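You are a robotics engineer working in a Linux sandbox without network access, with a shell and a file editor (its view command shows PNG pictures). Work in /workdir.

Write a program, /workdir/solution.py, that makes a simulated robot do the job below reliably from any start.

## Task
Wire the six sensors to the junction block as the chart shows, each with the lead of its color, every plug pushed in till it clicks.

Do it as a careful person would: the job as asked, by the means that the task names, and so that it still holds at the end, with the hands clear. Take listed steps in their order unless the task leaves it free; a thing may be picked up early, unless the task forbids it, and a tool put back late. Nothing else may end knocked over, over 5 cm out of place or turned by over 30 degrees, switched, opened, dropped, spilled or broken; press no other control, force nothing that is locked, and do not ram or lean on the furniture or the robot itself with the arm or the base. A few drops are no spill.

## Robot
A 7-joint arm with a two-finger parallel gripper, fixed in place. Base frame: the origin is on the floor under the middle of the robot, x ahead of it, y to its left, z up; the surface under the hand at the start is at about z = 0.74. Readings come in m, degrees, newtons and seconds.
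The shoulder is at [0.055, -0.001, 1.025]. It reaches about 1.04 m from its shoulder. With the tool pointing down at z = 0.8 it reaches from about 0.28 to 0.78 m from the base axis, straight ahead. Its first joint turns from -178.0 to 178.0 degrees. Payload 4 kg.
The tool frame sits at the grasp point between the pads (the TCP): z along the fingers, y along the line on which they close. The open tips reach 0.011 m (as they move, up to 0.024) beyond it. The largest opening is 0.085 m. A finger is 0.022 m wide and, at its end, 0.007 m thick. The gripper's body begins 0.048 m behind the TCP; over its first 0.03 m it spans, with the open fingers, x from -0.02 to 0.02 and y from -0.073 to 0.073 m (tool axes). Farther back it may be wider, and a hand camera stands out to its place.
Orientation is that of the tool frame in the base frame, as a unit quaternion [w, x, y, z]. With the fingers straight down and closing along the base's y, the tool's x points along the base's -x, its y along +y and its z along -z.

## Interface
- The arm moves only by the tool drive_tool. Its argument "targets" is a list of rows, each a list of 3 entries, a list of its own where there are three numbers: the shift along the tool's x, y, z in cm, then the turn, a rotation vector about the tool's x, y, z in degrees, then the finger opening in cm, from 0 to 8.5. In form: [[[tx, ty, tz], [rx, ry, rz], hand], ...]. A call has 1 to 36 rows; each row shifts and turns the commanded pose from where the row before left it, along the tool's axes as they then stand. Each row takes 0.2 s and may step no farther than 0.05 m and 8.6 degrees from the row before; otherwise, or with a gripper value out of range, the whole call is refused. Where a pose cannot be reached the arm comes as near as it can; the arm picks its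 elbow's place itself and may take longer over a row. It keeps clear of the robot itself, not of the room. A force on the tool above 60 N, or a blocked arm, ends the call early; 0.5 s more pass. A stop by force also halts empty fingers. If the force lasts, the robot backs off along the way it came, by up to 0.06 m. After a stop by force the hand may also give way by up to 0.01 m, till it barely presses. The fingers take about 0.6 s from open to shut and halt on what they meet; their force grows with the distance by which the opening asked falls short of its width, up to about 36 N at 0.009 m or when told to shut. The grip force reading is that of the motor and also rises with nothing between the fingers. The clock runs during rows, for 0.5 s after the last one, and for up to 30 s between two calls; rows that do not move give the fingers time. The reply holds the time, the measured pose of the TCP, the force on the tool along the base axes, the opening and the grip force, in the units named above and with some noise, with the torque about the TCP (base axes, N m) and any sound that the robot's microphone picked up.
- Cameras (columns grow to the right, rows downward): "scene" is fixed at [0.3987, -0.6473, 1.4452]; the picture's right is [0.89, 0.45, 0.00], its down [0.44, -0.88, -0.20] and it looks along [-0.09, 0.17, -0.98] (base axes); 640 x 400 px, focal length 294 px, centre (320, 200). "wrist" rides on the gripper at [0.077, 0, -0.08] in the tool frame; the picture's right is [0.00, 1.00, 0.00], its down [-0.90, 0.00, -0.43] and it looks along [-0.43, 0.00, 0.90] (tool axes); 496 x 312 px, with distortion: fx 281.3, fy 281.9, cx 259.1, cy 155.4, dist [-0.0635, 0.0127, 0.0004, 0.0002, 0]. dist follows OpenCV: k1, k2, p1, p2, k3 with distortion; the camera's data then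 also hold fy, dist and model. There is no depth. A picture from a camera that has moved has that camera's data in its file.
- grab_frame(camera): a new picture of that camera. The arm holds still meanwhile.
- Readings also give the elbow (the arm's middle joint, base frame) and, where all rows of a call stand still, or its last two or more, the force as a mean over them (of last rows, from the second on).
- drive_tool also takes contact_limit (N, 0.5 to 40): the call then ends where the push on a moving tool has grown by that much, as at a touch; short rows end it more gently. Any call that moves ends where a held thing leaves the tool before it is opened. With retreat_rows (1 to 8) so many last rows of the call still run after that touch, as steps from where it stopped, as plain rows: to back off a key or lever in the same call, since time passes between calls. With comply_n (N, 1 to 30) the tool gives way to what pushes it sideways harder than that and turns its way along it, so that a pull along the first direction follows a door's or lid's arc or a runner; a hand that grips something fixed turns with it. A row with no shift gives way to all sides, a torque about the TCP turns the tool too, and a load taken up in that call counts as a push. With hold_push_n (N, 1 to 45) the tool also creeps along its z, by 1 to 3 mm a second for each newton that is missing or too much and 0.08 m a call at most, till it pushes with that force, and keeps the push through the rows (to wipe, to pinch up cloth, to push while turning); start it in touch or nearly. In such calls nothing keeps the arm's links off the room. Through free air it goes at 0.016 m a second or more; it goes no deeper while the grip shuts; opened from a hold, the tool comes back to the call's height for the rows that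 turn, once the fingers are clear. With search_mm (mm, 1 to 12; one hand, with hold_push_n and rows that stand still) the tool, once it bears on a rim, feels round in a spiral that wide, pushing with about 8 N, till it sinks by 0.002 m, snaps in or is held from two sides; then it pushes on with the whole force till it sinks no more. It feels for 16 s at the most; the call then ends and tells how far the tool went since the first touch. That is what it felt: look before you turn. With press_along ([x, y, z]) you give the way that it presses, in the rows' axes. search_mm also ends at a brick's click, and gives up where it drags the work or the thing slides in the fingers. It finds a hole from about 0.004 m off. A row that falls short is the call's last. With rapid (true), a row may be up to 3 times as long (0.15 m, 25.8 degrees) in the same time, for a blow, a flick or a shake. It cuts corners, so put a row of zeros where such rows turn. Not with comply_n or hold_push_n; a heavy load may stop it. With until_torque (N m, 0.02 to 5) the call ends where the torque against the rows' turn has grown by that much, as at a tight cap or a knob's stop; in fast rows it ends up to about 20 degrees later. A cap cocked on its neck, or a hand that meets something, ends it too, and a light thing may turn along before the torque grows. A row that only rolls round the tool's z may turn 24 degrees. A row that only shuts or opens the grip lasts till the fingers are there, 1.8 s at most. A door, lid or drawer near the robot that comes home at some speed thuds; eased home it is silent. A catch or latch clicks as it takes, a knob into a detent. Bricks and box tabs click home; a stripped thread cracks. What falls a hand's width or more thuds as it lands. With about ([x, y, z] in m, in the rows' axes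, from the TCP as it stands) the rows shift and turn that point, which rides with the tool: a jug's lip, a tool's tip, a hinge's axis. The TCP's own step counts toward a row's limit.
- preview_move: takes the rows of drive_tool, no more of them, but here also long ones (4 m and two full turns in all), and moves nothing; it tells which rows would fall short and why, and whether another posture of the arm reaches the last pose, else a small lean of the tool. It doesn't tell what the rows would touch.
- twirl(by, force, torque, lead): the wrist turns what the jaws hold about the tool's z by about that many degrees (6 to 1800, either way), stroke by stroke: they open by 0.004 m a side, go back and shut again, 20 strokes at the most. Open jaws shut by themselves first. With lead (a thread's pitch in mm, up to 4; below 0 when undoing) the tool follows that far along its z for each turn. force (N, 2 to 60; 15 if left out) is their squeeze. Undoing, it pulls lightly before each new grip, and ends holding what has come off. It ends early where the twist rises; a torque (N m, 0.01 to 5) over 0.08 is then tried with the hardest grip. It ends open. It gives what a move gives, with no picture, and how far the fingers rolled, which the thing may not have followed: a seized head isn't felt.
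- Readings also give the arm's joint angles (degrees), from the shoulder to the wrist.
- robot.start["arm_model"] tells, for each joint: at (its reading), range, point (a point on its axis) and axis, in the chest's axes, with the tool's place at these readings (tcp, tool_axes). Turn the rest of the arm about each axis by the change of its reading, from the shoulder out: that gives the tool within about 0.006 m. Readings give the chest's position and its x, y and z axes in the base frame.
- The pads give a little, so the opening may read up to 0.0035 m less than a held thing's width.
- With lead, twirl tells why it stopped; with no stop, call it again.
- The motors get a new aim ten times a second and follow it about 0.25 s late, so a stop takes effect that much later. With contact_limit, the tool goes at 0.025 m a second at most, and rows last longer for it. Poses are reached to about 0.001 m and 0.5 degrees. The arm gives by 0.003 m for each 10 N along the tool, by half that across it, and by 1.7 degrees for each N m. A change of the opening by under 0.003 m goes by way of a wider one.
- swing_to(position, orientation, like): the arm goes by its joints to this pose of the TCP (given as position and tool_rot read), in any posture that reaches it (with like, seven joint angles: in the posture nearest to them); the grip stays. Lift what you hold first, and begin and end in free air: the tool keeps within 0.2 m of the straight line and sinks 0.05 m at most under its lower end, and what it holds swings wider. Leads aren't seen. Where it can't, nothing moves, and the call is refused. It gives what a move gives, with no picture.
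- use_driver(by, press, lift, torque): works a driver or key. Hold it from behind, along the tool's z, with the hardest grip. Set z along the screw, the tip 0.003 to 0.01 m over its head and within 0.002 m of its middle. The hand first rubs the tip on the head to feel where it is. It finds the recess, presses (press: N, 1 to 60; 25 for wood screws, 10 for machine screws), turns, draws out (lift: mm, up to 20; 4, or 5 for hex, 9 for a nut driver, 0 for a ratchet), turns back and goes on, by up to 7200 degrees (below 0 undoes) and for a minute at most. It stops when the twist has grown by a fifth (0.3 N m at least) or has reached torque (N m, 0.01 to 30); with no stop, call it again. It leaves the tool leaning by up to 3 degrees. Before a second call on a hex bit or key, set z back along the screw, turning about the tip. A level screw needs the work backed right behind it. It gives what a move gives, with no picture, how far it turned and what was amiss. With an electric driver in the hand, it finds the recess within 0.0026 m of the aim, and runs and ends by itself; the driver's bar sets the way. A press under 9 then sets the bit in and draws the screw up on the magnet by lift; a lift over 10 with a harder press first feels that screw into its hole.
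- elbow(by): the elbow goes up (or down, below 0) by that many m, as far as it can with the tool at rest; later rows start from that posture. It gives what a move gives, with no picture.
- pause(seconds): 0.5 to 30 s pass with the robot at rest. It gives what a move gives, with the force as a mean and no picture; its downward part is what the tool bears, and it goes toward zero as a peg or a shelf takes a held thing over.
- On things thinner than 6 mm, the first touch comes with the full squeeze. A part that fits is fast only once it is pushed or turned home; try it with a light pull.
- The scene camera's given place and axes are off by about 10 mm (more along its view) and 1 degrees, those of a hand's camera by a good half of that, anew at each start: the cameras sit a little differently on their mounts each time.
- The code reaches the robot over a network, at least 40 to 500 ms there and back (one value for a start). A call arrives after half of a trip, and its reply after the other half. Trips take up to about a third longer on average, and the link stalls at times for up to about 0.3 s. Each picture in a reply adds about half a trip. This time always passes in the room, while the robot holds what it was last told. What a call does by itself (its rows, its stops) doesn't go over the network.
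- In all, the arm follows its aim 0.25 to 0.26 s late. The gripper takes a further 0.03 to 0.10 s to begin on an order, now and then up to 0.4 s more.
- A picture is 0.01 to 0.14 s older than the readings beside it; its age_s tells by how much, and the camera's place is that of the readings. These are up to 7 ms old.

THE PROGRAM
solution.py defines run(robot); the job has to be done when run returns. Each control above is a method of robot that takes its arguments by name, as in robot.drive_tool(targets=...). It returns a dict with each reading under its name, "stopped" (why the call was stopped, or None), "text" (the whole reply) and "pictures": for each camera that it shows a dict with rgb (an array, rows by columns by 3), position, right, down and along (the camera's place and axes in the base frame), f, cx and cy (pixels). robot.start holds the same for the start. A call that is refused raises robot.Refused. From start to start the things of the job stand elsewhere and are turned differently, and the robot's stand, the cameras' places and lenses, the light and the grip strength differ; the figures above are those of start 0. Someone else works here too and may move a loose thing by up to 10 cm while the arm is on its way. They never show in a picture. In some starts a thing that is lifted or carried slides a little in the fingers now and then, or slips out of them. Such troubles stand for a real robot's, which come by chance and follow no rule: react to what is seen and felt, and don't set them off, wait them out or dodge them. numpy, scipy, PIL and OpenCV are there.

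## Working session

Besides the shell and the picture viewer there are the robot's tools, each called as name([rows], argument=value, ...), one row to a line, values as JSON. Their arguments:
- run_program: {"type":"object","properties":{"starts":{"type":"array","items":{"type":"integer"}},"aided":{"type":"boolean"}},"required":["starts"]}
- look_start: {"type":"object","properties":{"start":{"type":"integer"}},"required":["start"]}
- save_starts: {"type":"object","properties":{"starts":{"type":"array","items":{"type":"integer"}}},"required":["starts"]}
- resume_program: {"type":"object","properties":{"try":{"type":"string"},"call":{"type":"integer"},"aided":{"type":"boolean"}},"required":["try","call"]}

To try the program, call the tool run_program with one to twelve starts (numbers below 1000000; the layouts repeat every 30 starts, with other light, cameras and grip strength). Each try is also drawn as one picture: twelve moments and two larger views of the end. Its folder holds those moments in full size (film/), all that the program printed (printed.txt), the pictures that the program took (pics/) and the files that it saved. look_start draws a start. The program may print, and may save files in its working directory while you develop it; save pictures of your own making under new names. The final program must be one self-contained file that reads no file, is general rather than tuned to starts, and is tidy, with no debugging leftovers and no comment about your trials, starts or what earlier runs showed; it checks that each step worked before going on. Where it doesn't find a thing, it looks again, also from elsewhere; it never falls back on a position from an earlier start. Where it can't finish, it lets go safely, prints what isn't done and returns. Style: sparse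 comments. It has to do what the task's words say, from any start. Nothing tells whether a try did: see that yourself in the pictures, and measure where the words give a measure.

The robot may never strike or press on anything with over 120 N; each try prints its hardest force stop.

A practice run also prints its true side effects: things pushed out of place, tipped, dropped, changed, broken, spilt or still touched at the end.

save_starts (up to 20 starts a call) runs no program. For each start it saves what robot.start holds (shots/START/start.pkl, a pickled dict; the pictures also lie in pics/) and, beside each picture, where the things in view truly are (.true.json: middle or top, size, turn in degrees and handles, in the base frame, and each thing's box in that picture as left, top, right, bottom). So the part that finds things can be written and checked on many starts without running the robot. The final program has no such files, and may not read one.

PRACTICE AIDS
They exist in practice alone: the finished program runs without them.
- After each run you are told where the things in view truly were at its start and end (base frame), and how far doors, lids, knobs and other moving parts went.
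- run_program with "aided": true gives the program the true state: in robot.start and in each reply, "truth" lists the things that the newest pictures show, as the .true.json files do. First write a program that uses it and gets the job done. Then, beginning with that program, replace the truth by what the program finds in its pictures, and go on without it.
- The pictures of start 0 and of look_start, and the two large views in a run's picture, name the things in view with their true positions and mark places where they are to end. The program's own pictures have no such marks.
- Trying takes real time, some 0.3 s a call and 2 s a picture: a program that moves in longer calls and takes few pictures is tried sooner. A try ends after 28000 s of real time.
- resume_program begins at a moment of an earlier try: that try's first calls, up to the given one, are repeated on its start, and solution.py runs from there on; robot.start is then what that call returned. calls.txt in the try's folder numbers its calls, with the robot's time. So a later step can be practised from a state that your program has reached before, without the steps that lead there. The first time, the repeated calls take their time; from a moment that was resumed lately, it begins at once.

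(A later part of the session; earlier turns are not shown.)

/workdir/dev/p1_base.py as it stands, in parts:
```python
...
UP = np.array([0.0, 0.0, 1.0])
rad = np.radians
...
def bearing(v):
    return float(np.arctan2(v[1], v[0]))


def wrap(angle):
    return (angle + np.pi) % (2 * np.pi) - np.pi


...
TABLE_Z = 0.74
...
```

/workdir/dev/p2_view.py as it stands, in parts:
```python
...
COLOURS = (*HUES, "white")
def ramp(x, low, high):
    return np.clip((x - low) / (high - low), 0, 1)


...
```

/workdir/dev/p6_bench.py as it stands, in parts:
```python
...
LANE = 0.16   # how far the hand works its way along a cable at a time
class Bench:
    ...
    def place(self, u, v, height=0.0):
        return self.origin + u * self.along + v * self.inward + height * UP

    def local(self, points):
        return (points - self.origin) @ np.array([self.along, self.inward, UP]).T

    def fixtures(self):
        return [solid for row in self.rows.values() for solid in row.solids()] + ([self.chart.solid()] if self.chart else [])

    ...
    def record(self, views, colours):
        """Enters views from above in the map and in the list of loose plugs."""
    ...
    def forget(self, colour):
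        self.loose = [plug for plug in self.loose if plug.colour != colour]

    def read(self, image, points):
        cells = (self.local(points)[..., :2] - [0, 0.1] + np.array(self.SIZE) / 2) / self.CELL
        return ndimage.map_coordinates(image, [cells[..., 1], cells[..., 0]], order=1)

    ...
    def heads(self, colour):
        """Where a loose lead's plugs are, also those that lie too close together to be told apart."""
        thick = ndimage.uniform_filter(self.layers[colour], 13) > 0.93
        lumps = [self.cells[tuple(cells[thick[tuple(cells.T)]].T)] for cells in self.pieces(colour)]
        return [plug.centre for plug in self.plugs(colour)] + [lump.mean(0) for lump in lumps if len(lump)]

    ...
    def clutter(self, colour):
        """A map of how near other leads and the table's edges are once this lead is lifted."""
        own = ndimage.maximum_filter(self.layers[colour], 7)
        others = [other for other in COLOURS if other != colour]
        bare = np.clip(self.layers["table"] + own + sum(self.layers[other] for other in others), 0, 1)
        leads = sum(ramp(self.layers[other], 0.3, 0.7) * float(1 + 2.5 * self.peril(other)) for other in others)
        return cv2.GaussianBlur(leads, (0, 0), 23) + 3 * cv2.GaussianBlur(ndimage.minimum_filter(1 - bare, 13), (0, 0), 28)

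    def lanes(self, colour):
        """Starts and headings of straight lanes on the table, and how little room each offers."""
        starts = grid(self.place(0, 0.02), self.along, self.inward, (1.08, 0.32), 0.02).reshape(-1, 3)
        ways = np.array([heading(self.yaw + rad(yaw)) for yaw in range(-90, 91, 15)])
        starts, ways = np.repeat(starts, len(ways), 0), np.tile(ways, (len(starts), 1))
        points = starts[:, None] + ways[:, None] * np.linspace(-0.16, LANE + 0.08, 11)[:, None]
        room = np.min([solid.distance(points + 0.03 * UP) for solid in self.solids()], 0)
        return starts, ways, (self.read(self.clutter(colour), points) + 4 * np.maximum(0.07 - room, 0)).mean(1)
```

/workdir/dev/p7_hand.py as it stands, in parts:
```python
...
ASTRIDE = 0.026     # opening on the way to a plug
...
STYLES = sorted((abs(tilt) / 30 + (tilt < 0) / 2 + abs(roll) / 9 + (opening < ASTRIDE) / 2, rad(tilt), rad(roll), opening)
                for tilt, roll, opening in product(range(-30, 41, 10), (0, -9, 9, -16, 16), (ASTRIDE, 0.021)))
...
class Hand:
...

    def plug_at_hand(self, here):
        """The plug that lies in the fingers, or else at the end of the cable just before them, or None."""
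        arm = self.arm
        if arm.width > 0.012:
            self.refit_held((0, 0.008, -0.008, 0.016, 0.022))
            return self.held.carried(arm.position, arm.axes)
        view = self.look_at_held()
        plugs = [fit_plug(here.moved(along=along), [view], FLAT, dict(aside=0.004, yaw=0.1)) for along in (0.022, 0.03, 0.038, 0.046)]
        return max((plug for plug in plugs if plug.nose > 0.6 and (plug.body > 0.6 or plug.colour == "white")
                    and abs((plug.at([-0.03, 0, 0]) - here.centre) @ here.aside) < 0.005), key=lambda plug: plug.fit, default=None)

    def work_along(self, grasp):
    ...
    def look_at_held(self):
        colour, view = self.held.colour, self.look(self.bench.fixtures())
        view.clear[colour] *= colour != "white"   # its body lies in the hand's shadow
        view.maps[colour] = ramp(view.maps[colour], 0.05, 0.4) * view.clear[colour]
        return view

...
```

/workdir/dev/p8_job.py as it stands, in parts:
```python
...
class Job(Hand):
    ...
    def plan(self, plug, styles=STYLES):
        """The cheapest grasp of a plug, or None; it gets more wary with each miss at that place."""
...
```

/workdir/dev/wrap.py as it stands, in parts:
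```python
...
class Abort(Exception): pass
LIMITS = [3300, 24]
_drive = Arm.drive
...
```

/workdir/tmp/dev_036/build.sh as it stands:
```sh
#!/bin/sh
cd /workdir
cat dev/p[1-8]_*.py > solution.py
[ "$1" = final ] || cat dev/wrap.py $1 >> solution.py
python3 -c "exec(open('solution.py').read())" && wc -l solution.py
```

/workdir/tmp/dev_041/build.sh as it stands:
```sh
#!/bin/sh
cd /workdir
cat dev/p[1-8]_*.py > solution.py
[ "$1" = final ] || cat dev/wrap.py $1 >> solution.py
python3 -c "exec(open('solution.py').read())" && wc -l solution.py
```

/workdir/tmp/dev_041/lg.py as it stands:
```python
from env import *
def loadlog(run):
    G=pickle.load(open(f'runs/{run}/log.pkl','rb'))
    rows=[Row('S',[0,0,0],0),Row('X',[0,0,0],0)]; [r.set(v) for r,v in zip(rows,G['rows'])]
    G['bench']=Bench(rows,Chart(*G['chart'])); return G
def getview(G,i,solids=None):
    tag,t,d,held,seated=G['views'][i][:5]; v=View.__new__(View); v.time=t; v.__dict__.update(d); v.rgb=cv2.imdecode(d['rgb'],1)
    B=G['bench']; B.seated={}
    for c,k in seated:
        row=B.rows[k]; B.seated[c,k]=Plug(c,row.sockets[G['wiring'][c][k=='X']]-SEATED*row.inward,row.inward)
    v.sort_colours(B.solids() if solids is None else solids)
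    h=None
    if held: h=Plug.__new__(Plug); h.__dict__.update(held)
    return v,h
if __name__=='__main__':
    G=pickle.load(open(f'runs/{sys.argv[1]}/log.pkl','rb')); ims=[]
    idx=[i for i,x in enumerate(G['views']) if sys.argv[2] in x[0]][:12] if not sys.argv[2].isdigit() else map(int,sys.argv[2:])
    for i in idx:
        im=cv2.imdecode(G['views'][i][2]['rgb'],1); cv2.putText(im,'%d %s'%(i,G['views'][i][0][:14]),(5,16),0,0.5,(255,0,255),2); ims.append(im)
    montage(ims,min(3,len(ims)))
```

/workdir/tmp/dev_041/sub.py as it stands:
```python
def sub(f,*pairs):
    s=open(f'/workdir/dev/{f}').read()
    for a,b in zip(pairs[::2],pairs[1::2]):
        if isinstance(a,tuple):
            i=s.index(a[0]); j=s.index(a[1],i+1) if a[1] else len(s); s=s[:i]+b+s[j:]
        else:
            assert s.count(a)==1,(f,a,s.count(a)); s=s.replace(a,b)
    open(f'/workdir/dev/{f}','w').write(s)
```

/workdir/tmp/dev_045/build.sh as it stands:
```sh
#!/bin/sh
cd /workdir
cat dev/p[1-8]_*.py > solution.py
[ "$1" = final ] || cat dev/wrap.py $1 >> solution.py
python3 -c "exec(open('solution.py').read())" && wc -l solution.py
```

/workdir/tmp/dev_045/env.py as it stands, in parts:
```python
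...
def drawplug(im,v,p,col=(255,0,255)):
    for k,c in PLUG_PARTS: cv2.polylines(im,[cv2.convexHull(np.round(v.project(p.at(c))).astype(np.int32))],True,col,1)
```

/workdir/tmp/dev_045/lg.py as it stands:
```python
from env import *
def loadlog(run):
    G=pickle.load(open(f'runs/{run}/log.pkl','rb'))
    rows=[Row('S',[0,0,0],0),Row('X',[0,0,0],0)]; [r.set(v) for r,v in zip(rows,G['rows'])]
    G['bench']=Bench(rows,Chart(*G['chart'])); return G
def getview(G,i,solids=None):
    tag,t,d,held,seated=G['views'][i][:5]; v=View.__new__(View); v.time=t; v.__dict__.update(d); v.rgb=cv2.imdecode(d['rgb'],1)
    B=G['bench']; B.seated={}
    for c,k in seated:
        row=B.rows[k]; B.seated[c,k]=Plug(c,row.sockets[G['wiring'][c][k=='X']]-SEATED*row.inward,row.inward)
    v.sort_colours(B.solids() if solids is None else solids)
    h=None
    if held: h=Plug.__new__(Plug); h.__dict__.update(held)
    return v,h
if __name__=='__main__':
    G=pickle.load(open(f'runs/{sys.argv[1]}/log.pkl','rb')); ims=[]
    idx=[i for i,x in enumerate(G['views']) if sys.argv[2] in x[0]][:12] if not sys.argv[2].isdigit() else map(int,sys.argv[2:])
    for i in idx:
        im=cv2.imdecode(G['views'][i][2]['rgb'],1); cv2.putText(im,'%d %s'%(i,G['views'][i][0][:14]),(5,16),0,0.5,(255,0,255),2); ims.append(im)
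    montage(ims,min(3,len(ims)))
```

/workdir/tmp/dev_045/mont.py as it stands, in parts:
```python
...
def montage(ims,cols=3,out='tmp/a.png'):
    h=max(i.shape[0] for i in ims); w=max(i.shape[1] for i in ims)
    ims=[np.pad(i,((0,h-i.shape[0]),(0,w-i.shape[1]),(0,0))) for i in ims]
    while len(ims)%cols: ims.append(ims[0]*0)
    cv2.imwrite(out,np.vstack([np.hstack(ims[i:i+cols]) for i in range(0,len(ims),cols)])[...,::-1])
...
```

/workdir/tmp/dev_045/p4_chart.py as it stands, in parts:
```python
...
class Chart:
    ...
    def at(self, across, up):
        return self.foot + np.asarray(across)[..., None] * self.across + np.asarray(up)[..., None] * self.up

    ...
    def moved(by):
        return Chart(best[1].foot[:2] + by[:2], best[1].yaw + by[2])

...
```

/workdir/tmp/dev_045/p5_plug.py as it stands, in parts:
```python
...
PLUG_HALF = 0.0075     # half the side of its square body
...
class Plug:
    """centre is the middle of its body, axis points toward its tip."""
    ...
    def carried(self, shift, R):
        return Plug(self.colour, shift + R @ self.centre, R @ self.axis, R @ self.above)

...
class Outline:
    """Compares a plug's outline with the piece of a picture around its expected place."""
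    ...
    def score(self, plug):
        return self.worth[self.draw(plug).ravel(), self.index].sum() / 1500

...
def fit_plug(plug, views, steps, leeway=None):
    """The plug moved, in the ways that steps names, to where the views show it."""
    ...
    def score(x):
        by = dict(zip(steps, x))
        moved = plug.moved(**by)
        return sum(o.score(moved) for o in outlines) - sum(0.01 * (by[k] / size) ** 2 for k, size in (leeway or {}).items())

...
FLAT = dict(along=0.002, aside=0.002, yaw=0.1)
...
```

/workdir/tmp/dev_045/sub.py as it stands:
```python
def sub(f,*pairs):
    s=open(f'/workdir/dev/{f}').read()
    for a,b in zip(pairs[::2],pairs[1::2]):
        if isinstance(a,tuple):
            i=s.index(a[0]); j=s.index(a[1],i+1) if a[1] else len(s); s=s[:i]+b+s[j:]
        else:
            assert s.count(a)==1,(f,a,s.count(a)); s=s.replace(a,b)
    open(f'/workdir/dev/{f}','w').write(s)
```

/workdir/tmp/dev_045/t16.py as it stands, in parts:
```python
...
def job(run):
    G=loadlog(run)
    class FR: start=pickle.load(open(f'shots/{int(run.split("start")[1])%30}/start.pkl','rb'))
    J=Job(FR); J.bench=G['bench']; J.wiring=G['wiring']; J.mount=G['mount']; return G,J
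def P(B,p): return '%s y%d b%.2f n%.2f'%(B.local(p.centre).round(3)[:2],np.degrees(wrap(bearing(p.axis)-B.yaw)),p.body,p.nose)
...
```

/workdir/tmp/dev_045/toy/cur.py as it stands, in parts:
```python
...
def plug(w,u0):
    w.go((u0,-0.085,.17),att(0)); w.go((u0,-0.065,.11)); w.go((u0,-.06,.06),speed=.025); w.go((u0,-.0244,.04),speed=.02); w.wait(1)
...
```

```bash
cd /workdir; cat dev/t16.py; cat dev/t28.py; cat dev/env.py; sed -n 1,110p dev/p2_view.py
```

```text
from lg import *
def job(run):
    G=loadlog(run)
    class FR: start=pickle.load(open(f'shots/{int(run.split("start")[1])%30}/start.pkl','rb'))
    J=Job(FR); J.bench=G['bench']; J.wiring=G['wiring']; J.mount=G['mount']; return G,J
def P(B,p): return '%s y%d b%.2f n%.2f'%(B.local(p.centre).round(3)[:2],np.degrees(wrap(bearing(p.axis)-B.yaw)),p.body,p.nose)
def Gs(g): return g and 'flip%d tilt%d roll%d op%.3f cost%.1f %s'%(g.style[1],round(np.degrees(g.style[2])),round(np.degrees(g.style[3])),g.opening,g.cost,g.direct)
if __name__=='__main__':
    G,J=job(sys.argv[1]); B=J.bench; col=sys.argv[2]
    for i in map(int,sys.argv[3:]):
        v,_=getview(G,i); ps=plugs_in(v,col,v.on_level(v.centre,TABLE_Z),2.2*(v.position[2]-TABLE_Z)); B.loose=[p.inspect(v) for p in ps]
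        print(i,G['views'][i][0],[(P(B,p),Gs(J.plan(p))) for p in ps])
from t16 import *
for run in sys.argv[1:]:
    G,J=job(run); B=J.bench
    idx=[i for i,x in enumerate(G['views']) if x[0].startswith('scan')][:5]
    v=getview(G,idx[-1])[0]; B.record([v],['white'])
    for p in B.loose[:1]:
        pts=p.at([[(s,t,PLUG_HALF) for s in (-.006,0,.006) for t in (-.003,0,.003)]]); ring=p.at([[(s,t,-PLUG_HALF) for s in (-.006,0,.006) for t in (-.018,.018)]])
        a,b=v.sample(v.rgb,pts).mean((0,1)),np.median(v.sample(v.rgb,ring),(0,1))
        print(run,a.round(),b.round(),(a/b).round(2),table_colour(v.rgb[v.clear['table']>0]))
import glob,pickle,time,sys
sys.path.insert(0,'/workdir/dev')
from mont import *
for f in sorted(glob.glob('/workdir/dev/p[1-8]_*.py')): exec(compile(open(f).read(),f,'exec'))
RUNS=['013_start22']+[f'014_start{s}' for s in (2,4,7,16,19,25)]
def view(r,mount): return View(r['pictures']['wrist'],r['position'],mount,r['width'])
def world(run):
    L,mount,rv=load(run)[:3]
    rows=[Row('S',[0,0,0],0),Row('X',[0,0,0],0)]; [r.set(v) for r,v in zip(rows,rv)]
    O=(rows[0].sockets.mean(0)+rows[1].sockets.mean(0))/2
    v=view([r for t,r in L if t=='chart'][0],mount); v.sort_colours(); c=chart_in(v,O,rows[0].yaw)
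    return L,mount,rows,O,rows[0].solids()+rows[1].solids()+[c.solid()]
def drawplug(im,v,p,col=(255,0,255)):
    for k,c in PLUG_PARTS: cv2.polylines(im,[cv2.convexHull(np.round(v.project(p.at(c))).astype(np.int32))],True,col,1)


# ------------------------------------------------------------------ camera

CAMERA_IN_TOOL = np.array([0.077, 0.0, -0.08])
CAMERA_LEAN = rad(25.45)
CAMERA_AXES = turn([0, -CAMERA_LEAN, 0]) @ turn([0, 0, np.pi / 2])


class View:
    """A picture of the hand camera with its pose, set right by the mount's error."""

    def __init__(self, picture, arm, mount):
        self.rgb = np.asarray(picture["rgb"])
        self.opening = arm.width
        u, _, vt = np.linalg.svd(np.column_stack([picture["right"], picture["down"], picture["along"]]))
        self.given_axes = u @ vt
        self.tcp, self.tool = arm.position, self.given_axes @ CAMERA_AXES.T
        self.focal = np.array([picture["f"], picture.get("fy", picture["f"])])
        self.centre = np.array([picture["cx"], picture["cy"]])
        self.dist = np.array(picture.get("dist", np.zeros(5)), float)
        self.correct(mount)

    def correct(self, mount):
        self.position = self.tcp + self.tool @ (CAMERA_IN_TOOL + mount[:3])
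        self.axes = self.given_axes @ turn(mount[3:6])

    def project(self, points):
        q = (np.asarray(points) - self.position) @ self.axes
        depth = np.maximum(q[..., 2], 1e-3)
        x, y = np.clip(q[..., 0] / depth, -1.6, 1.6), np.clip(q[..., 1] / depth, -1.6, 1.6)
        k1, k2, p1, p2, k3 = self.dist
        r2 = x * x + y * y
        gain = 1 + r2 * (k1 + r2 * (k2 + r2 * k3))
        u = x * gain + 2 * p1 * x * y + p2 * (r2 + 2 * x * x)
        v = y * gain + p1 * (r2 + 2 * y * y) + 2 * p2 * x * y
        return np.stack([u, v], -1) * self.focal + self.centre

    def rays(self, pixels):
        K = np.array([[self.focal[0], 0, self.centre[0]], [0, self.focal[1], self.centre[1]], [0, 0, 1]])
        pixels = np.asarray(pixels, float)
        xy = cv2.undistortPoints(pixels.reshape(-1, 1, 2), K, self.dist).reshape(pixels.shape)
        return np.concatenate([xy, np.ones(xy.shape[:-1] + (1,))], -1) @ self.axes.T

    def on_level(self, pixels, z):
        rays = self.rays(pixels)
        return self.position + rays * (z - self.position[2]) / rays[..., 2:]

    def sample(self, image, points, border=0):
        uv = self.project(points).astype(np.float32)
        return cv2.remap(image, uv[..., 0], uv[..., 1], cv2.INTER_LINEAR, borderValue=(border,) * 3)

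    def unhidden(self):
        """1 where the picture shows the room and not the fingers."""
        mask = np.ones(self.rgb.shape[:2], np.float32)
        for side, sections in product((-1, 1), (slice(0, 3), slice(2, 5))):
            self.blank(mask, self.tcp + finger(self.opening, side)[sections].reshape(-1, 3) @ self.tool.T)
        return cv2.erode(mask, np.ones((7, 7)))

    def sort_colours(self, solids=()):
        """Maps each tint, leaving out the fingers and the known things that look like it."""
        unhidden = self.unhidden()
        self.clear = {name: unhidden.copy() for name in (*COLOURS, "black", "table")}
        for solid in solids:
            mask = np.ones_like(unhidden)
            self.blank(mask, solid.corners)
            for name in (*solid.looks, "table"):
                self.clear[name] *= cv2.erode(mask, np.ones((3, 3)))
        maps = tints(self.rgb, table_colour(self.rgb[self.clear["table"] > 0] if self.clear["table"].any() else self.rgb[0]))
        self.maps = {name: image * self.clear[name] for name, image in maps.items()}

    def frames(self, points):
        uv = self.project(points)
        return bool(np.all((uv > 0) & (uv < self.rgb.shape[1::-1])))

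    def shows(self, points):
        return self.sample(self.clear["table"], np.reshape(points, (1, -1, 3))).min() > 0.99

    def blank(self, mask, corners):
        """Clears a convex thing's outline in the mask."""
        steps = np.linspace(0, 1, 7)[:, None, None, None]
        points = (corners[:, None] * steps + corners[None] * (1 - steps)).reshape(-1, 3)
        points = points[(points - self.position) @ self.axes[:, 2] > 0.01]
        if len(points) > 2:
            cv2.fillConvexPoly(mask, cv2.convexHull(np.round(self.project(points)).astype(np.int32)), 0)


def grid(centre, across, along, size, step):
    """Points of a plane: columns go along `across`, rows along `along`."""
    a, b = ((np.arange(2 * n + 1) - n) * step for n in np.round(np.array(size) / step / 2).astype(int))
    return centre + a[None, :, None] * across + b[:, None, None] * along


def pose_to_see(point, yaw, tilt, distance, above=rad(8)):
    """The tool pose that has the point a little above the middle of the picture."""
    R = tool_axes(yaw, tilt)
    lean = CAMERA_LEAN - above
    return point - R @ (CAMERA_IN_TOOL + distance * np.array([-np.sin(lean), 0, np.cos(lean)])), R


def peak(score):
    """Column, row (to a fraction, from the middle) and height of the highest point."""
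    i, j = np.unravel_index(np.argmax(score), score.shape)
    place = []
    for line, k in ((score[i], j), (score[:, j], i)):
        shift = 0.0
        if 0 < k < len(line) - 1:
            shift = 0.5 * (line[k + 1] - line[k - 1]) / max(2 * line[k] - line[k - 1] - line[k + 1], 1e-9)
        place.append(k + shift - (len(line) - 1) / 2)
    return place[0], place[1], float(score[i, j])
```

```bash
cd /workdir; cat > dev/t30.py <<'EOF'
from t16 import *
def old(view,here):
    plugs = [fit_plug(here.moved(along=along), [view], FLAT, dict(aside=0.004, yaw=0.1)) for along in (0.022, 0.03, 0.038, 0.046)]
    return max((plug for plug in plugs if plug.nose > 0.6 and (plug.body > 0.6 or plug.colour == "white")
                and abs((plug.at([-0.03, 0, 0]) - here.centre) @ here.aside) < 0.005), key=lambda plug: plug.fit, default=None)
def new(view,here):
    tips = here.moved(along=0.006)
    guesses = [tips.moved(yaw=yaw).moved(along=along) for yaw in rad(np.arange(-60, 61, 10)) for along in np.arange(0.016, 0.065, 0.008)]
    guesses.sort(key=lambda guess: -Outline(view, guess).score(guess))
    plugs = [fit_plug(guess, [view], FLAT, dict(aside=0.004, yaw=0.1)) for guess in guesses[:5]]
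    return max((plug for plug in plugs if plug.nose_hidden and (plug.body > 0.6 or plug.colour == "white" and plug.nose > 0.6)
                and abs((plug.centre - tips.centre) @ plug.aside) < 0.012), key=lambda plug: plug.fit, default=None)
ims=[]
for run in sys.argv[1:]:
    G,J=job(run); B=J.bench
    for i,x in enumerate(G['views']):
        if 'plug_at_hand' in x[0] and 'refit' not in x[0]:
            v,h=getview(G,i,B.fixtures()); c=h.colour
            v.clear[c]*= c!='white'; v.maps[c]=ramp(v.maps[c],0.05,0.4)*v.clear[c]
            here=h.carried(v.tcp,v.tool); here=Plug(c,[*here.centre[:2],TABLE_Z+PLUG_HALF-0.0015],here.axis*[1,1,0])
            t=time.time(); a,b=old(v,here),new(v,here)
            f=lambda r: r and (((r.centre - here.centre) @ np.array([here.axis, here.aside]).T * 1000).round(1).tolist(), round(np.degrees(wrap(bearing(r.axis) - bearing(here.axis)))), 'b%.2f n%.2f f%.2f' % (r.body, r.nose,r.fit))
            print(run,i,c,f(a),f(b),round(time.time()-t,1))
            if (a is None) or (b is None) or np.linalg.norm(a.centre-b.centre)>0.003:
                im=v.rgb.copy()
                if b: drawplug(im,v,b)
                cv2.putText(im,'%s %d'%(run[-3:],i),(5,20),0,0.7,(255,0,255),2); ims.append(cv2.resize(im,None,fx=0.6,fy=0.6,interpolation=cv2.INTER_AREA))
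montage(ims[:35],5)
EOF
python3 dev/t30.py $(ls runs | grep -e ^048 -e ^047)
```

```text
047_start240 23 orange ([26.9, 0.3], -1, 'b0.90 n0.95 f1.41') ([26.9, 0.3], -1, 'b0.90 n0.95 f1.41') 0.6
047_start240 31 green None None 0.7
047_start240 32 green None None 0.6
047_start240 33 green None None 0.7
047_start240 34 green None None 0.6
047_start240 35 green None None 0.7
047_start240 36 green None None 0.7
047_start240 37 green None None 0.7
047_start240 38 green None None 0.6
047_start240 39 green None None 0.6
047_start241 25 white None None 1.3
047_start241 26 white ([35.2, 0.6], 2, 'b0.00 n0.92 f0.39') ([35.3, 2.2], -1, 'b0.00 n0.92 f0.36') 0.9
047_start241 34 white None None 1.3
047_start241 35 white ([37.2, -0.4], 0, 'b0.00 n0.92 f0.37') ([37.4, 0.4], -1, 'b0.00 n0.93 f0.35') 1.2
047_start241 45 white None None 1.4
047_start241 46 white ([36.3, 2.3], 2, 'b0.00 n0.93 f0.37') ([36.3, 1.7], 3, 'b0.00 n0.93 f0.34') 1.1
047_start244 28 blue None None 0.7
047_start244 29 blue None None 0.7
047_start244 30 blue None None 0.7
047_start244 31 blue None None 0.7
047_start244 32 blue None None 0.7
047_start244 33 blue None None 0.8
047_start247 24 yellow None ([58.7, -26.9], -28, 'b0.98 n0.25 f1.52') 0.7
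047_start247 25 yellow ([43.7, -0.3], -1, 'b0.99 n0.79 f1.47') ([43.5, -0.4], -1, 'b1.00 n0.82 f1.43') 0.6
047_start247 34 yellow None None 0.7
047_start247 35 yellow None None 0.7
047_start247 36 yellow None None 0.8
047_start247 37 yellow None None 0.7
047_start247 38 yellow None ([16.8, 36.1], 80, 'b0.96 n0.00 f1.26') 0.8
047_start247 39 yellow None None 0.7
047_start247 40 yellow None None 0.8
047_start247 41 yellow None ([26.5, 60.0], 72, 'b0.97 n0.18 f1.48') 0.7
047_start247 42 yellow None None 0.7
047_start247 43 yellow None None 0.7
047_start247 44 yellow None None 0.7
047_start247 45 yellow None None 0.7
047_start251 23 red ([68.7, 4.5], 2, 'b0.99 n0.82 f1.35') None 0.6
047_start251 32 red None None 0.7
047_start251 33 red None None 0.6
047_start251 34 red None None 0.6
047_start253 25 yellow None ([62.7, 18.0], 17, 'b0.98 n0.00 f1.40') 0.6
047_start253 26 yellow ([27.3, 0.8], 3, 'b0.91 n0.85 f1.33') ([27.3, 0.8], 3, 'b0.91 n0.85 f1.33') 0.6
047_start253 35 yellow None None 0.8
047_start253 36 yellow None ([60.3, 8.1], 8, 'b0.99 n0.00 f1.36') 0.7
047_start253 37 yellow ([34.4, -0.2], -1, 'b0.91 n0.83 f1.37') ([34.3, -0.3], -1, 'b0.91 n0.85 f1.32') 0.6
047_start253 43 yellow ([43.2, 0.2], 1, 'b1.00 n0.88 f1.56') ([43.3, 0.4], 0, 'b1.00 n0.87 f1.52') 0.6
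047_start254 27 white None None 1.3
047_start254 28 white None None 1.9
047_start254 35 yellow ([45.5, 3.9], 7, 'b0.99 n0.96 f1.63') ([45.6, 4.0], 7, 'b0.99 n0.96 f1.60') 0.6
047_start254 42 yellow None ([61.6, 16.0], 21, 'b0.98 n0.00 f1.34') 0.7
047_start254 43 yellow ([46.3, 2.0], 3, 'b0.99 n0.84 f1.51') ([46.2, 2.0], 3, 'b0.99 n0.84 f1.46') 0.7
047_start254 44 yellow ([38.7, 1.1], 1, 'b0.98 n0.86 f1.48') ([38.4, 1.0], 2, 'b0.98 n0.80 f1.40') 0.7
048_start240 15 orange None ([60.5, -54.4], -39, 'b0.96 n0.00 f1.58') 0.8
048_start240 16 orange None ([44.3, -67.7], -58, 'b0.96 n0.60 f1.79') 0.7
048_start240 17 orange None ([47.9, -67.1], -56, 'b0.96 n0.65 f1.82') 0.7
048_start240 18 orange None None 0.7
048_start240 22 green None ([51.9, 14.3], 14, 'b0.94 n0.00 f1.27') 0.7
048_start240 23 green None ([45.9, 21.6], 23, 'b0.96 n0.34 f1.44') 0.7
048_start240 24 green None ([52.3, 22.9], 25, 'b0.96 n0.43 f1.48') 0.7
048_start240 25 green None ([49.0, 22.6], 27, 'b0.96 n0.48 f1.50') 0.8
048_start242 18 orange None ([79.0, -7.4], -3, 'b0.64 n0.00 f0.92') 0.7
048_start242 19 orange ([36.0, 0.0], 0, 'b0.88 n0.92 f1.45') ([36.1, -0.1], 0, 'b0.88 n0.91 f1.36') 0.6
048_start242 25 blue None ([55.9, -11.1], -15, 'b0.97 n0.12 f1.24') 0.7
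048_start242 26 blue ([23.3, -1.3], -5, 'b0.80 n0.91 f1.19') ([23.3, -1.3], -5, 'b0.80 n0.91 f1.19') 0.6
048_start243 16 white None ([21.7, 25.5], 60, 'b0.00 n0.97 f0.28') 0.9
048_start243 17 white ([29.8, 2.4], 4, 'b0.00 n0.88 f0.26') None 1.3
048_start243 22 blue None None 0.6
048_start243 23 blue None ([69.5, -1.7], -1, 'b0.99 n0.00 f1.29') 0.7
048_start243 24 blue ([25.0, -1.2], -5, 'b0.79 n0.89 f1.14') ([25.0, -1.2], -5, 'b0.79 n0.89 f1.14') 0.6
048_start244 19 white None ([53.0, -18.9], -22, 'b0.00 n0.86 f0.26') 0.9
048_start244 20 white ([36.3, -0.3], -1, 'b0.00 n0.86 f0.24') ([36.1, -0.7], -1, 'b0.00 n0.86 f0.24') 1.2
048_start247 15 yellow ([54.8, -1.2], -3, 'b1.00 n0.95 f1.40') ([54.6, -1.7], -4, 'b1.00 n0.36 f1.43') 0.6
048_start247 21 white None None 1.4
048_start247 22 white None ([39.9, 30.5], 40, 'b0.00 n0.96 f0.37') 1.1
048_start247 23 white None None 1.4
048_start247 24 white None None 1.5
048_start251 16 red ([56.5, 6.2], 7, 'b0.98 n0.88 f1.45') ([56.3, 6.3], 7, 'b0.98 n0.89 f1.43') 0.6
048_start251 24 orange None None 0.5
048_start253 16 yellow ([50.1, 0.4], 1, 'b1.00 n0.83 f1.52') ([50.0, 0.5], 0, 'b1.00 n0.47 f1.46') 0.6
048_start253 21 orange None None 0.6
048_start253 22 orange None None 0.6
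048_start253 23 orange None None 0.6
048_start253 24 orange None None 0.6
048_start254 16 white None None 1.3
048_start254 22 yellow None None 0.7
048_start254 23 yellow None ([82.4, -26.0], -27, 'b0.79 n0.00 f1.10') 0.6
048_start254 24 yellow ([44.0, -4.3], -6, 'b0.98 n0.76 f1.34') None 0.6
048_start254 25 yellow ([28.7, 0.3], 1, 'b0.83 n0.86 f1.23') ([28.7, 0.3], 1, 'b0.83 n0.86 f1.23') 0.5
```

View /workdir/tmp/a.png

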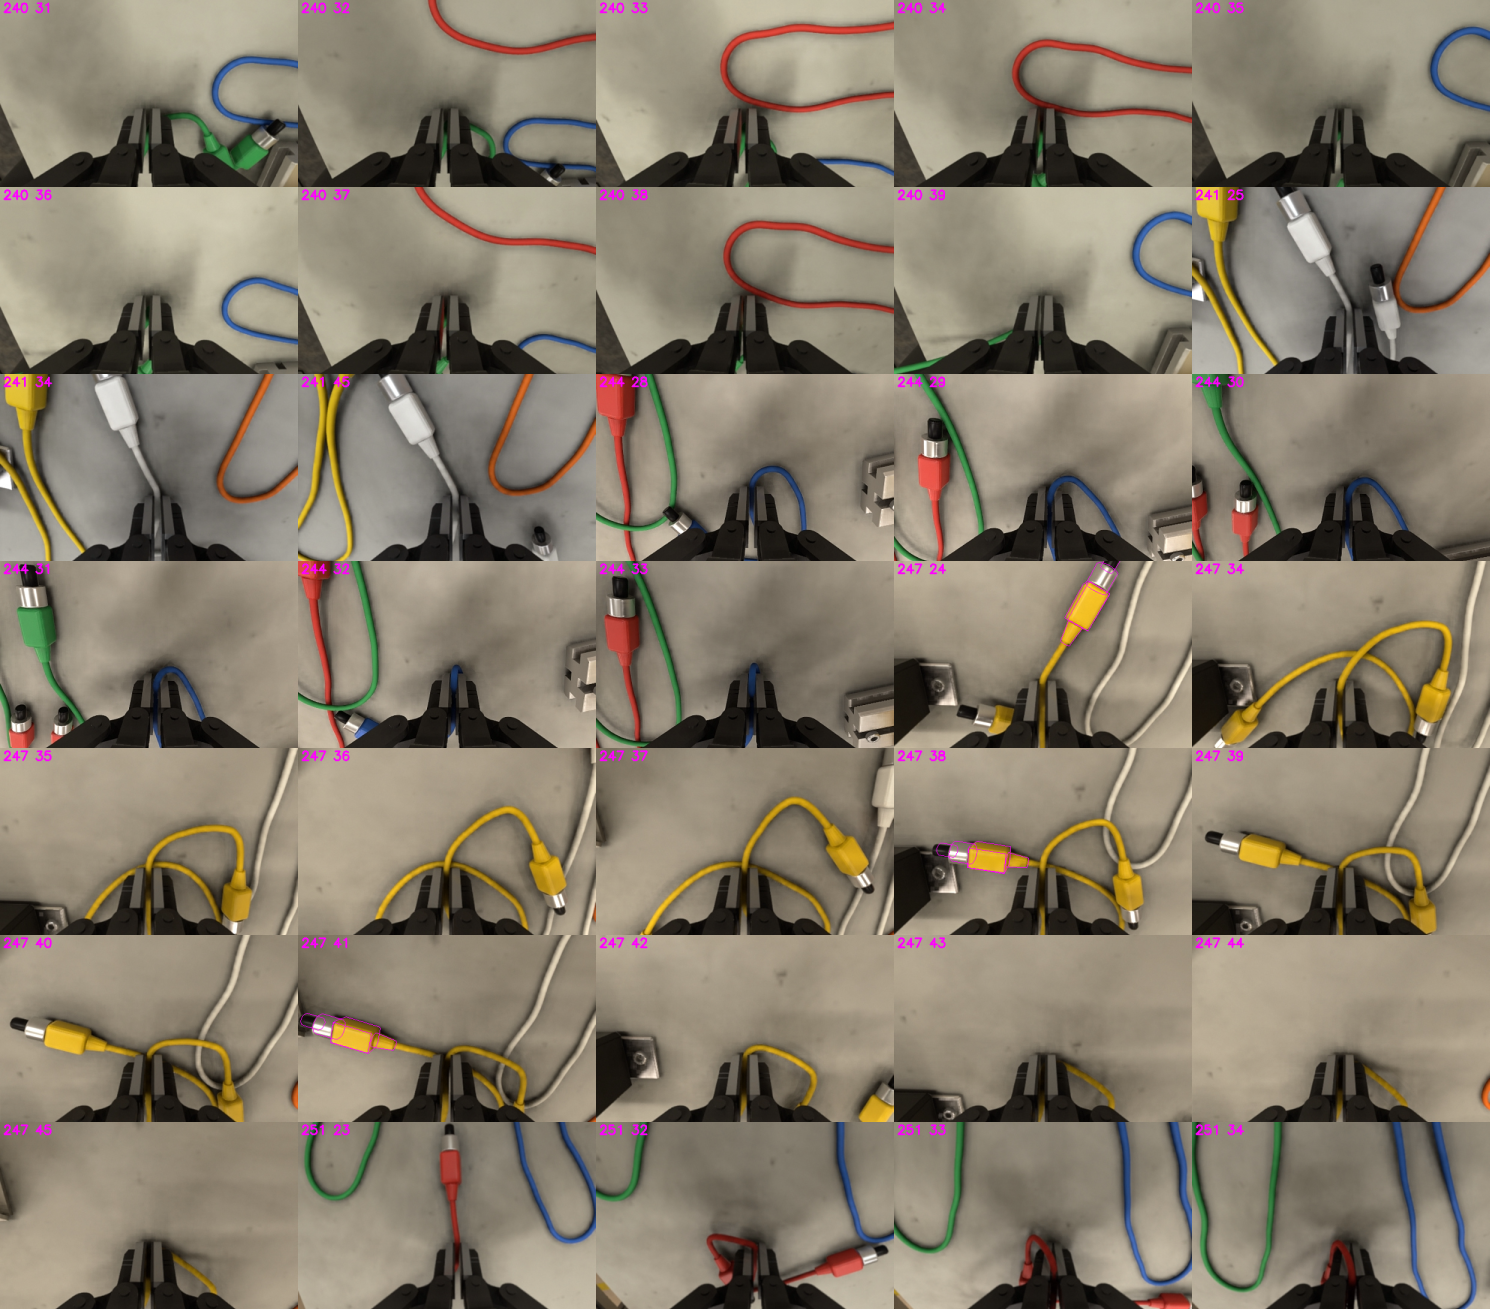

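```bash
cd /workdir/dev; python3 - <<'EOF'
from sub import sub
sub('p7_hand.py', '''        view = self.look_at_held()
        plugs = [fit_plug(here.moved(along=along), [view], FLAT, dict(aside=0.004, yaw=0.1)) for along in (0.022, 0.03, 0.038, 0.046)]
        return max((plug for plug in plugs if plug.nose > 0.6 and (plug.body > 0.6 or plug.colour == "white")
                    and abs((plug.at([-0.03, 0, 0]) - here.centre) @ here.aside) < 0.005), key=lambda plug: plug.fit, default=None)
''', '''        view, tips, white = self.look_at_held(), here.moved(along=0.006), here.colour == "white"

        def fits(guesses):
            return [fit_plug(guess, [view], FLAT, dict(aside=0.004, yaw=0.1)) for guess in guesses]

        plugs = [plug for plug in fits(here.moved(along=along) for along in (0.022, 0.03, 0.038, 0.046))
                 if plug.nose > 0.6 and (plug.body > 0.6 or white) and abs((plug.at([-0.03, 0, 0]) - here.centre) @ here.aside) < 0.005]
        if not plugs and not white:
            fan = [tips.moved(yaw=rad(yaw)).moved(along=along) for yaw in range(-60, 61, 10) for along in np.arange(0.024, 0.075, 0.008)]
            plugs = [plug for plug in fits(sorted(fan, key=lambda guess: Outline(view, guess).score(guess))[-4:])
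                     if plug.body > 0.9 and plug.nose_hidden and plug.axis @ here.axis > 0.45
                     and abs((plug.centre - tips.centre) @ plug.aside) < 0.014]
        return max(plugs, key=lambda plug: plug.fit, default=None)
''')
EOF
cd /workdir; tail -12 runs/048_start243/log.txt | cut -c1-250; ls runs/048_start243 runs/048_start243/film
```

```text
 286.6    view 28 scan/take_by_cable [-99, 43, 0, 82, -5, 30, 10]
 286.6 scan white[0.582, -0.059, 0.007] y-89 p0 b0.81 n0.63; white[0.395, 0.123, 0.007] y18 p0 b0.80 n0.66; orange[0.466, 0.214, 0.007] y22 p0 b0.93 n0.36; red[-0.416, 0.113, 0.007] y-10 p0 b0.91 n0.68; blue[-0.361, 0.159, 0.007] y-8 p0 b0.88 n0.64; 
 286.6  hold [0.493, 0.146, 0.027] yaw 22 0.026 0.194
 286.6  hold [0.493, 0.146, 0.027] yaw 22 0.026 0.194
 291.6    view 29 scan/take_by_cable [-88, 53, -1, 61, -2, 42, 7]
 291.6 scan orange[0.466, 0.213, 0.007] y21 p0 b0.94 n0.72; orange[0.508, 0.23, 0.007] y21 p0 b0.93 n0.74; white[0.395, 0.123, 0.007] y17 p0 b0.84 n0.84; white[0.582, -0.059, 0.007] y-89 p0 b0.81 n0.63; red[-0.416, 0.113, 0.007] y-10 p0 b0.91 n0.68; 
 291.6  hold [0.539, 0.024, 0.028] yaw 23 0.026 0.191
 358.9  lowered orange[0.506, -0.077, 0.006] y14 p0 b0.00 n0.00 hand [0.507, -0.083, 0.03] 0.0036
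 358.9 !! TROUBLE in take_anew no plug came into the fingers | None | w 0.0036 [0.507, -0.083, 0.03] 
 367.2    view 30 scan/_work [-108, 10, -11, 101, -3, 45, 11]
 370.2    view 31 scan/_work [-92, 30, -13, 72, 5, 54, 2]
 370.2 scan white[0.394, 0.145, 0.007] y-24 p0 b0.77 n0.64; yellow[0.357, 0.035, 0.007] y-6 p0 b0.92 n0.76; yellow[0.312, 0.039, 0.007] y-5 p0 b0.92 n0.70; orange[0.477, 0.083, 0.007] y-1 p0 b0.87 n0.68; white[0.587, -0.062, 0.007] y-89 p0 b0.76 n0.3
runs/048_start243:
calls.txt
film
film.png
log.pkl
log.txt
pics
printed.txt
solution.py

runs/048_start243/film:
00_0s.png
01_23s.png
02_39s.png
03_59s.png
04_89s.png
05_109s.png
06_131s.png
07_174s.png
08_210s.png
09_264s.png
10_330s.png
11_373s.png
```

View /workdir/runs/048_start243/film.png

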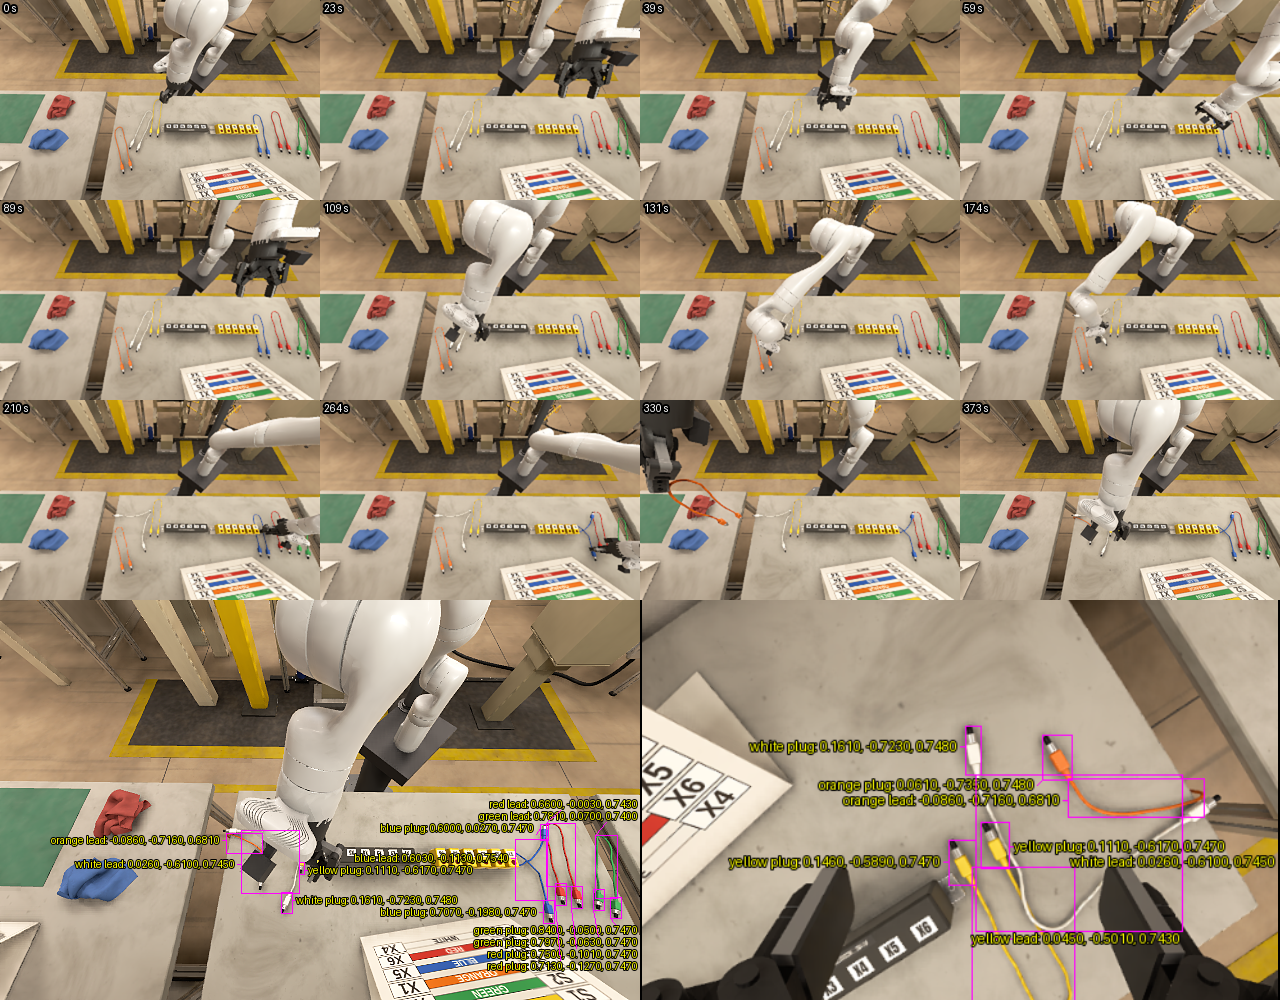

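```bash
cd /workdir; cat dev/t23.py; cd dev; python3 - <<'EOF'
from sub import sub
sub('p6_bench.py', '''        return starts, ways, (self.read(self.clutter(colour), points) + 4 * np.maximum(0.07 - room, 0)).mean(1)''',
'''        brink = np.maximum(abs(self.local(points)[..., 0]) - self.SIDE + 0.18, 0)
        return starts, ways, (self.read(self.clutter(colour), points) + 4 * np.maximum(0.07 - room, 0) + 1.5 * brink).mean(1)''')
EOF
cd ..; cat > dev/t31.py <<'EOF'
from t16 import *
for run in sys.argv[1:]:
    G,J=job(run); B=J.bench
    idx=[i for i,x in enumerate(G['views']) if x[0].startswith('scan')][:5]
    B.record([getview(G,i)[0] for i in idx],list(COLOURS))
    out=[]
    for keep in (6,3,1):
        for c in COLOURS[keep:]:
            B.layers['table']=np.maximum(B.layers['table'],ndimage.maximum_filter(B.layers[c],7)*(B.layers['table'].max()>0)); B.layers[c]*=0; B.forget(c)
        c=COLOURS[0]; J.held=Plug(c,[0,0,0.018],[1,0,0],-UP); J.arm.position=(B.heads(c) or [B.place(.4,0)])[0]+0.5*UP
        for plug in J.lanes():
            end = J.plan(plug.moved(along=LANE), [style for style in STYLES if style[2:] == (0, ASTRIDE)])
            if end and end.direct: out.append(P(B,plug)[:22]); break
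    print(run,out)
EOF
python3 dev/t31.py $(ls runs | grep -e ^048)
```

```text
from t16 import *
import time
for spec in sys.argv[1:]:
    run,col,t=spec.split(',')
    G,J=job(run); B=J.bench
    idx=[i for i,x in enumerate(G['views']) if x[1]<=float(t) and x[0].startswith('scan')][-9:]
    B.record([getview(G,int(i))[0] for i in idx],[col]); t=time.time()
    J.held=Plug(col,[0,0,0.0185],[1,0,0],-UP); J.arm.position=B.origin+np.mean(B.extent(col),0)@[B.along,B.inward]+0.55*UP
    L=J.lanes(); n=0
    print(spec,B.local(J.arm.position).round(2),round(time.time()-t,1))
    for k,plug in enumerate(L):
        end = J.plan(plug.moved(along=LANE), [style for style in STYLES if style[2:] == (0, ASTRIDE)])
        p,R=tool_for(J.held,plug.centre,plug.axis)
        if end and end.direct and J.free(p,R) and J.reaches(p+0.1*UP,R):
            print('  ',k,P(B,plug),'tilt',round(np.degrees(end.tilt)),'r %.2f'%np.linalg.norm(end.p[:2]),round(time.time()-t,1)); n+=1
            if n>1: break
048_start240 ['[-0.38 -0.  ] y0 b0.00', '[-0.38  0.02] y-14 b0.', '[-0.38  0.02] y-14 b0.']
048_start242 ['[-0.42  0.04] y0 b0.00', '[-0.36  0.12] y-29 b0.', '[-0.36  0.12] y-29 b0.']
048_start243 ['[-0.4   0.02] y0 b0.00', '[-0.4   0.04] y-14 b0.', '[-0.4   0.04] y-14 b0.']
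048_start244 ['[-0.38  0.06] y-14 b0.', '[-0.38  0.06] y-14 b0.', '[-0.38  0.06] y-14 b0.']
048_start247 ['[-0.4   0.04] y0 b0.00', '[-0.38  0.06] y-15 b0.', '[-0.38  0.06] y-15 b0.']
048_start251 ['[-0.4   0.04] y-15 b0.', '[-0.38  0.06] y-15 b0.', '[-0.38  0.06] y-15 b0.']
048_start253 ['[-0.36  0.06] y-14 b0.', '[-0.4   0.02] y0 b0.00', '[-0.4   0.02] y0 b0.00']
048_start254 ['[-0.38  0.02] y0 b0.00', '[-0.38  0.04] y0 b0.00', '[-0.38  0.04] y0 b0.00']
```

```bash
cd /workdir; sed -i 's/^LIMITS = \[3300, 24\]/LIMITS = [3000, 24]/' dev/wrap.py; dev/build.sh; mkdir -p tmp/dev_049; cp dev/p[1-8]_*.py dev/wrap.py tmp/dev_049/; grep -c 'x_walk\|_work(' solution.py
```

```text
1986 solution.py
0
```

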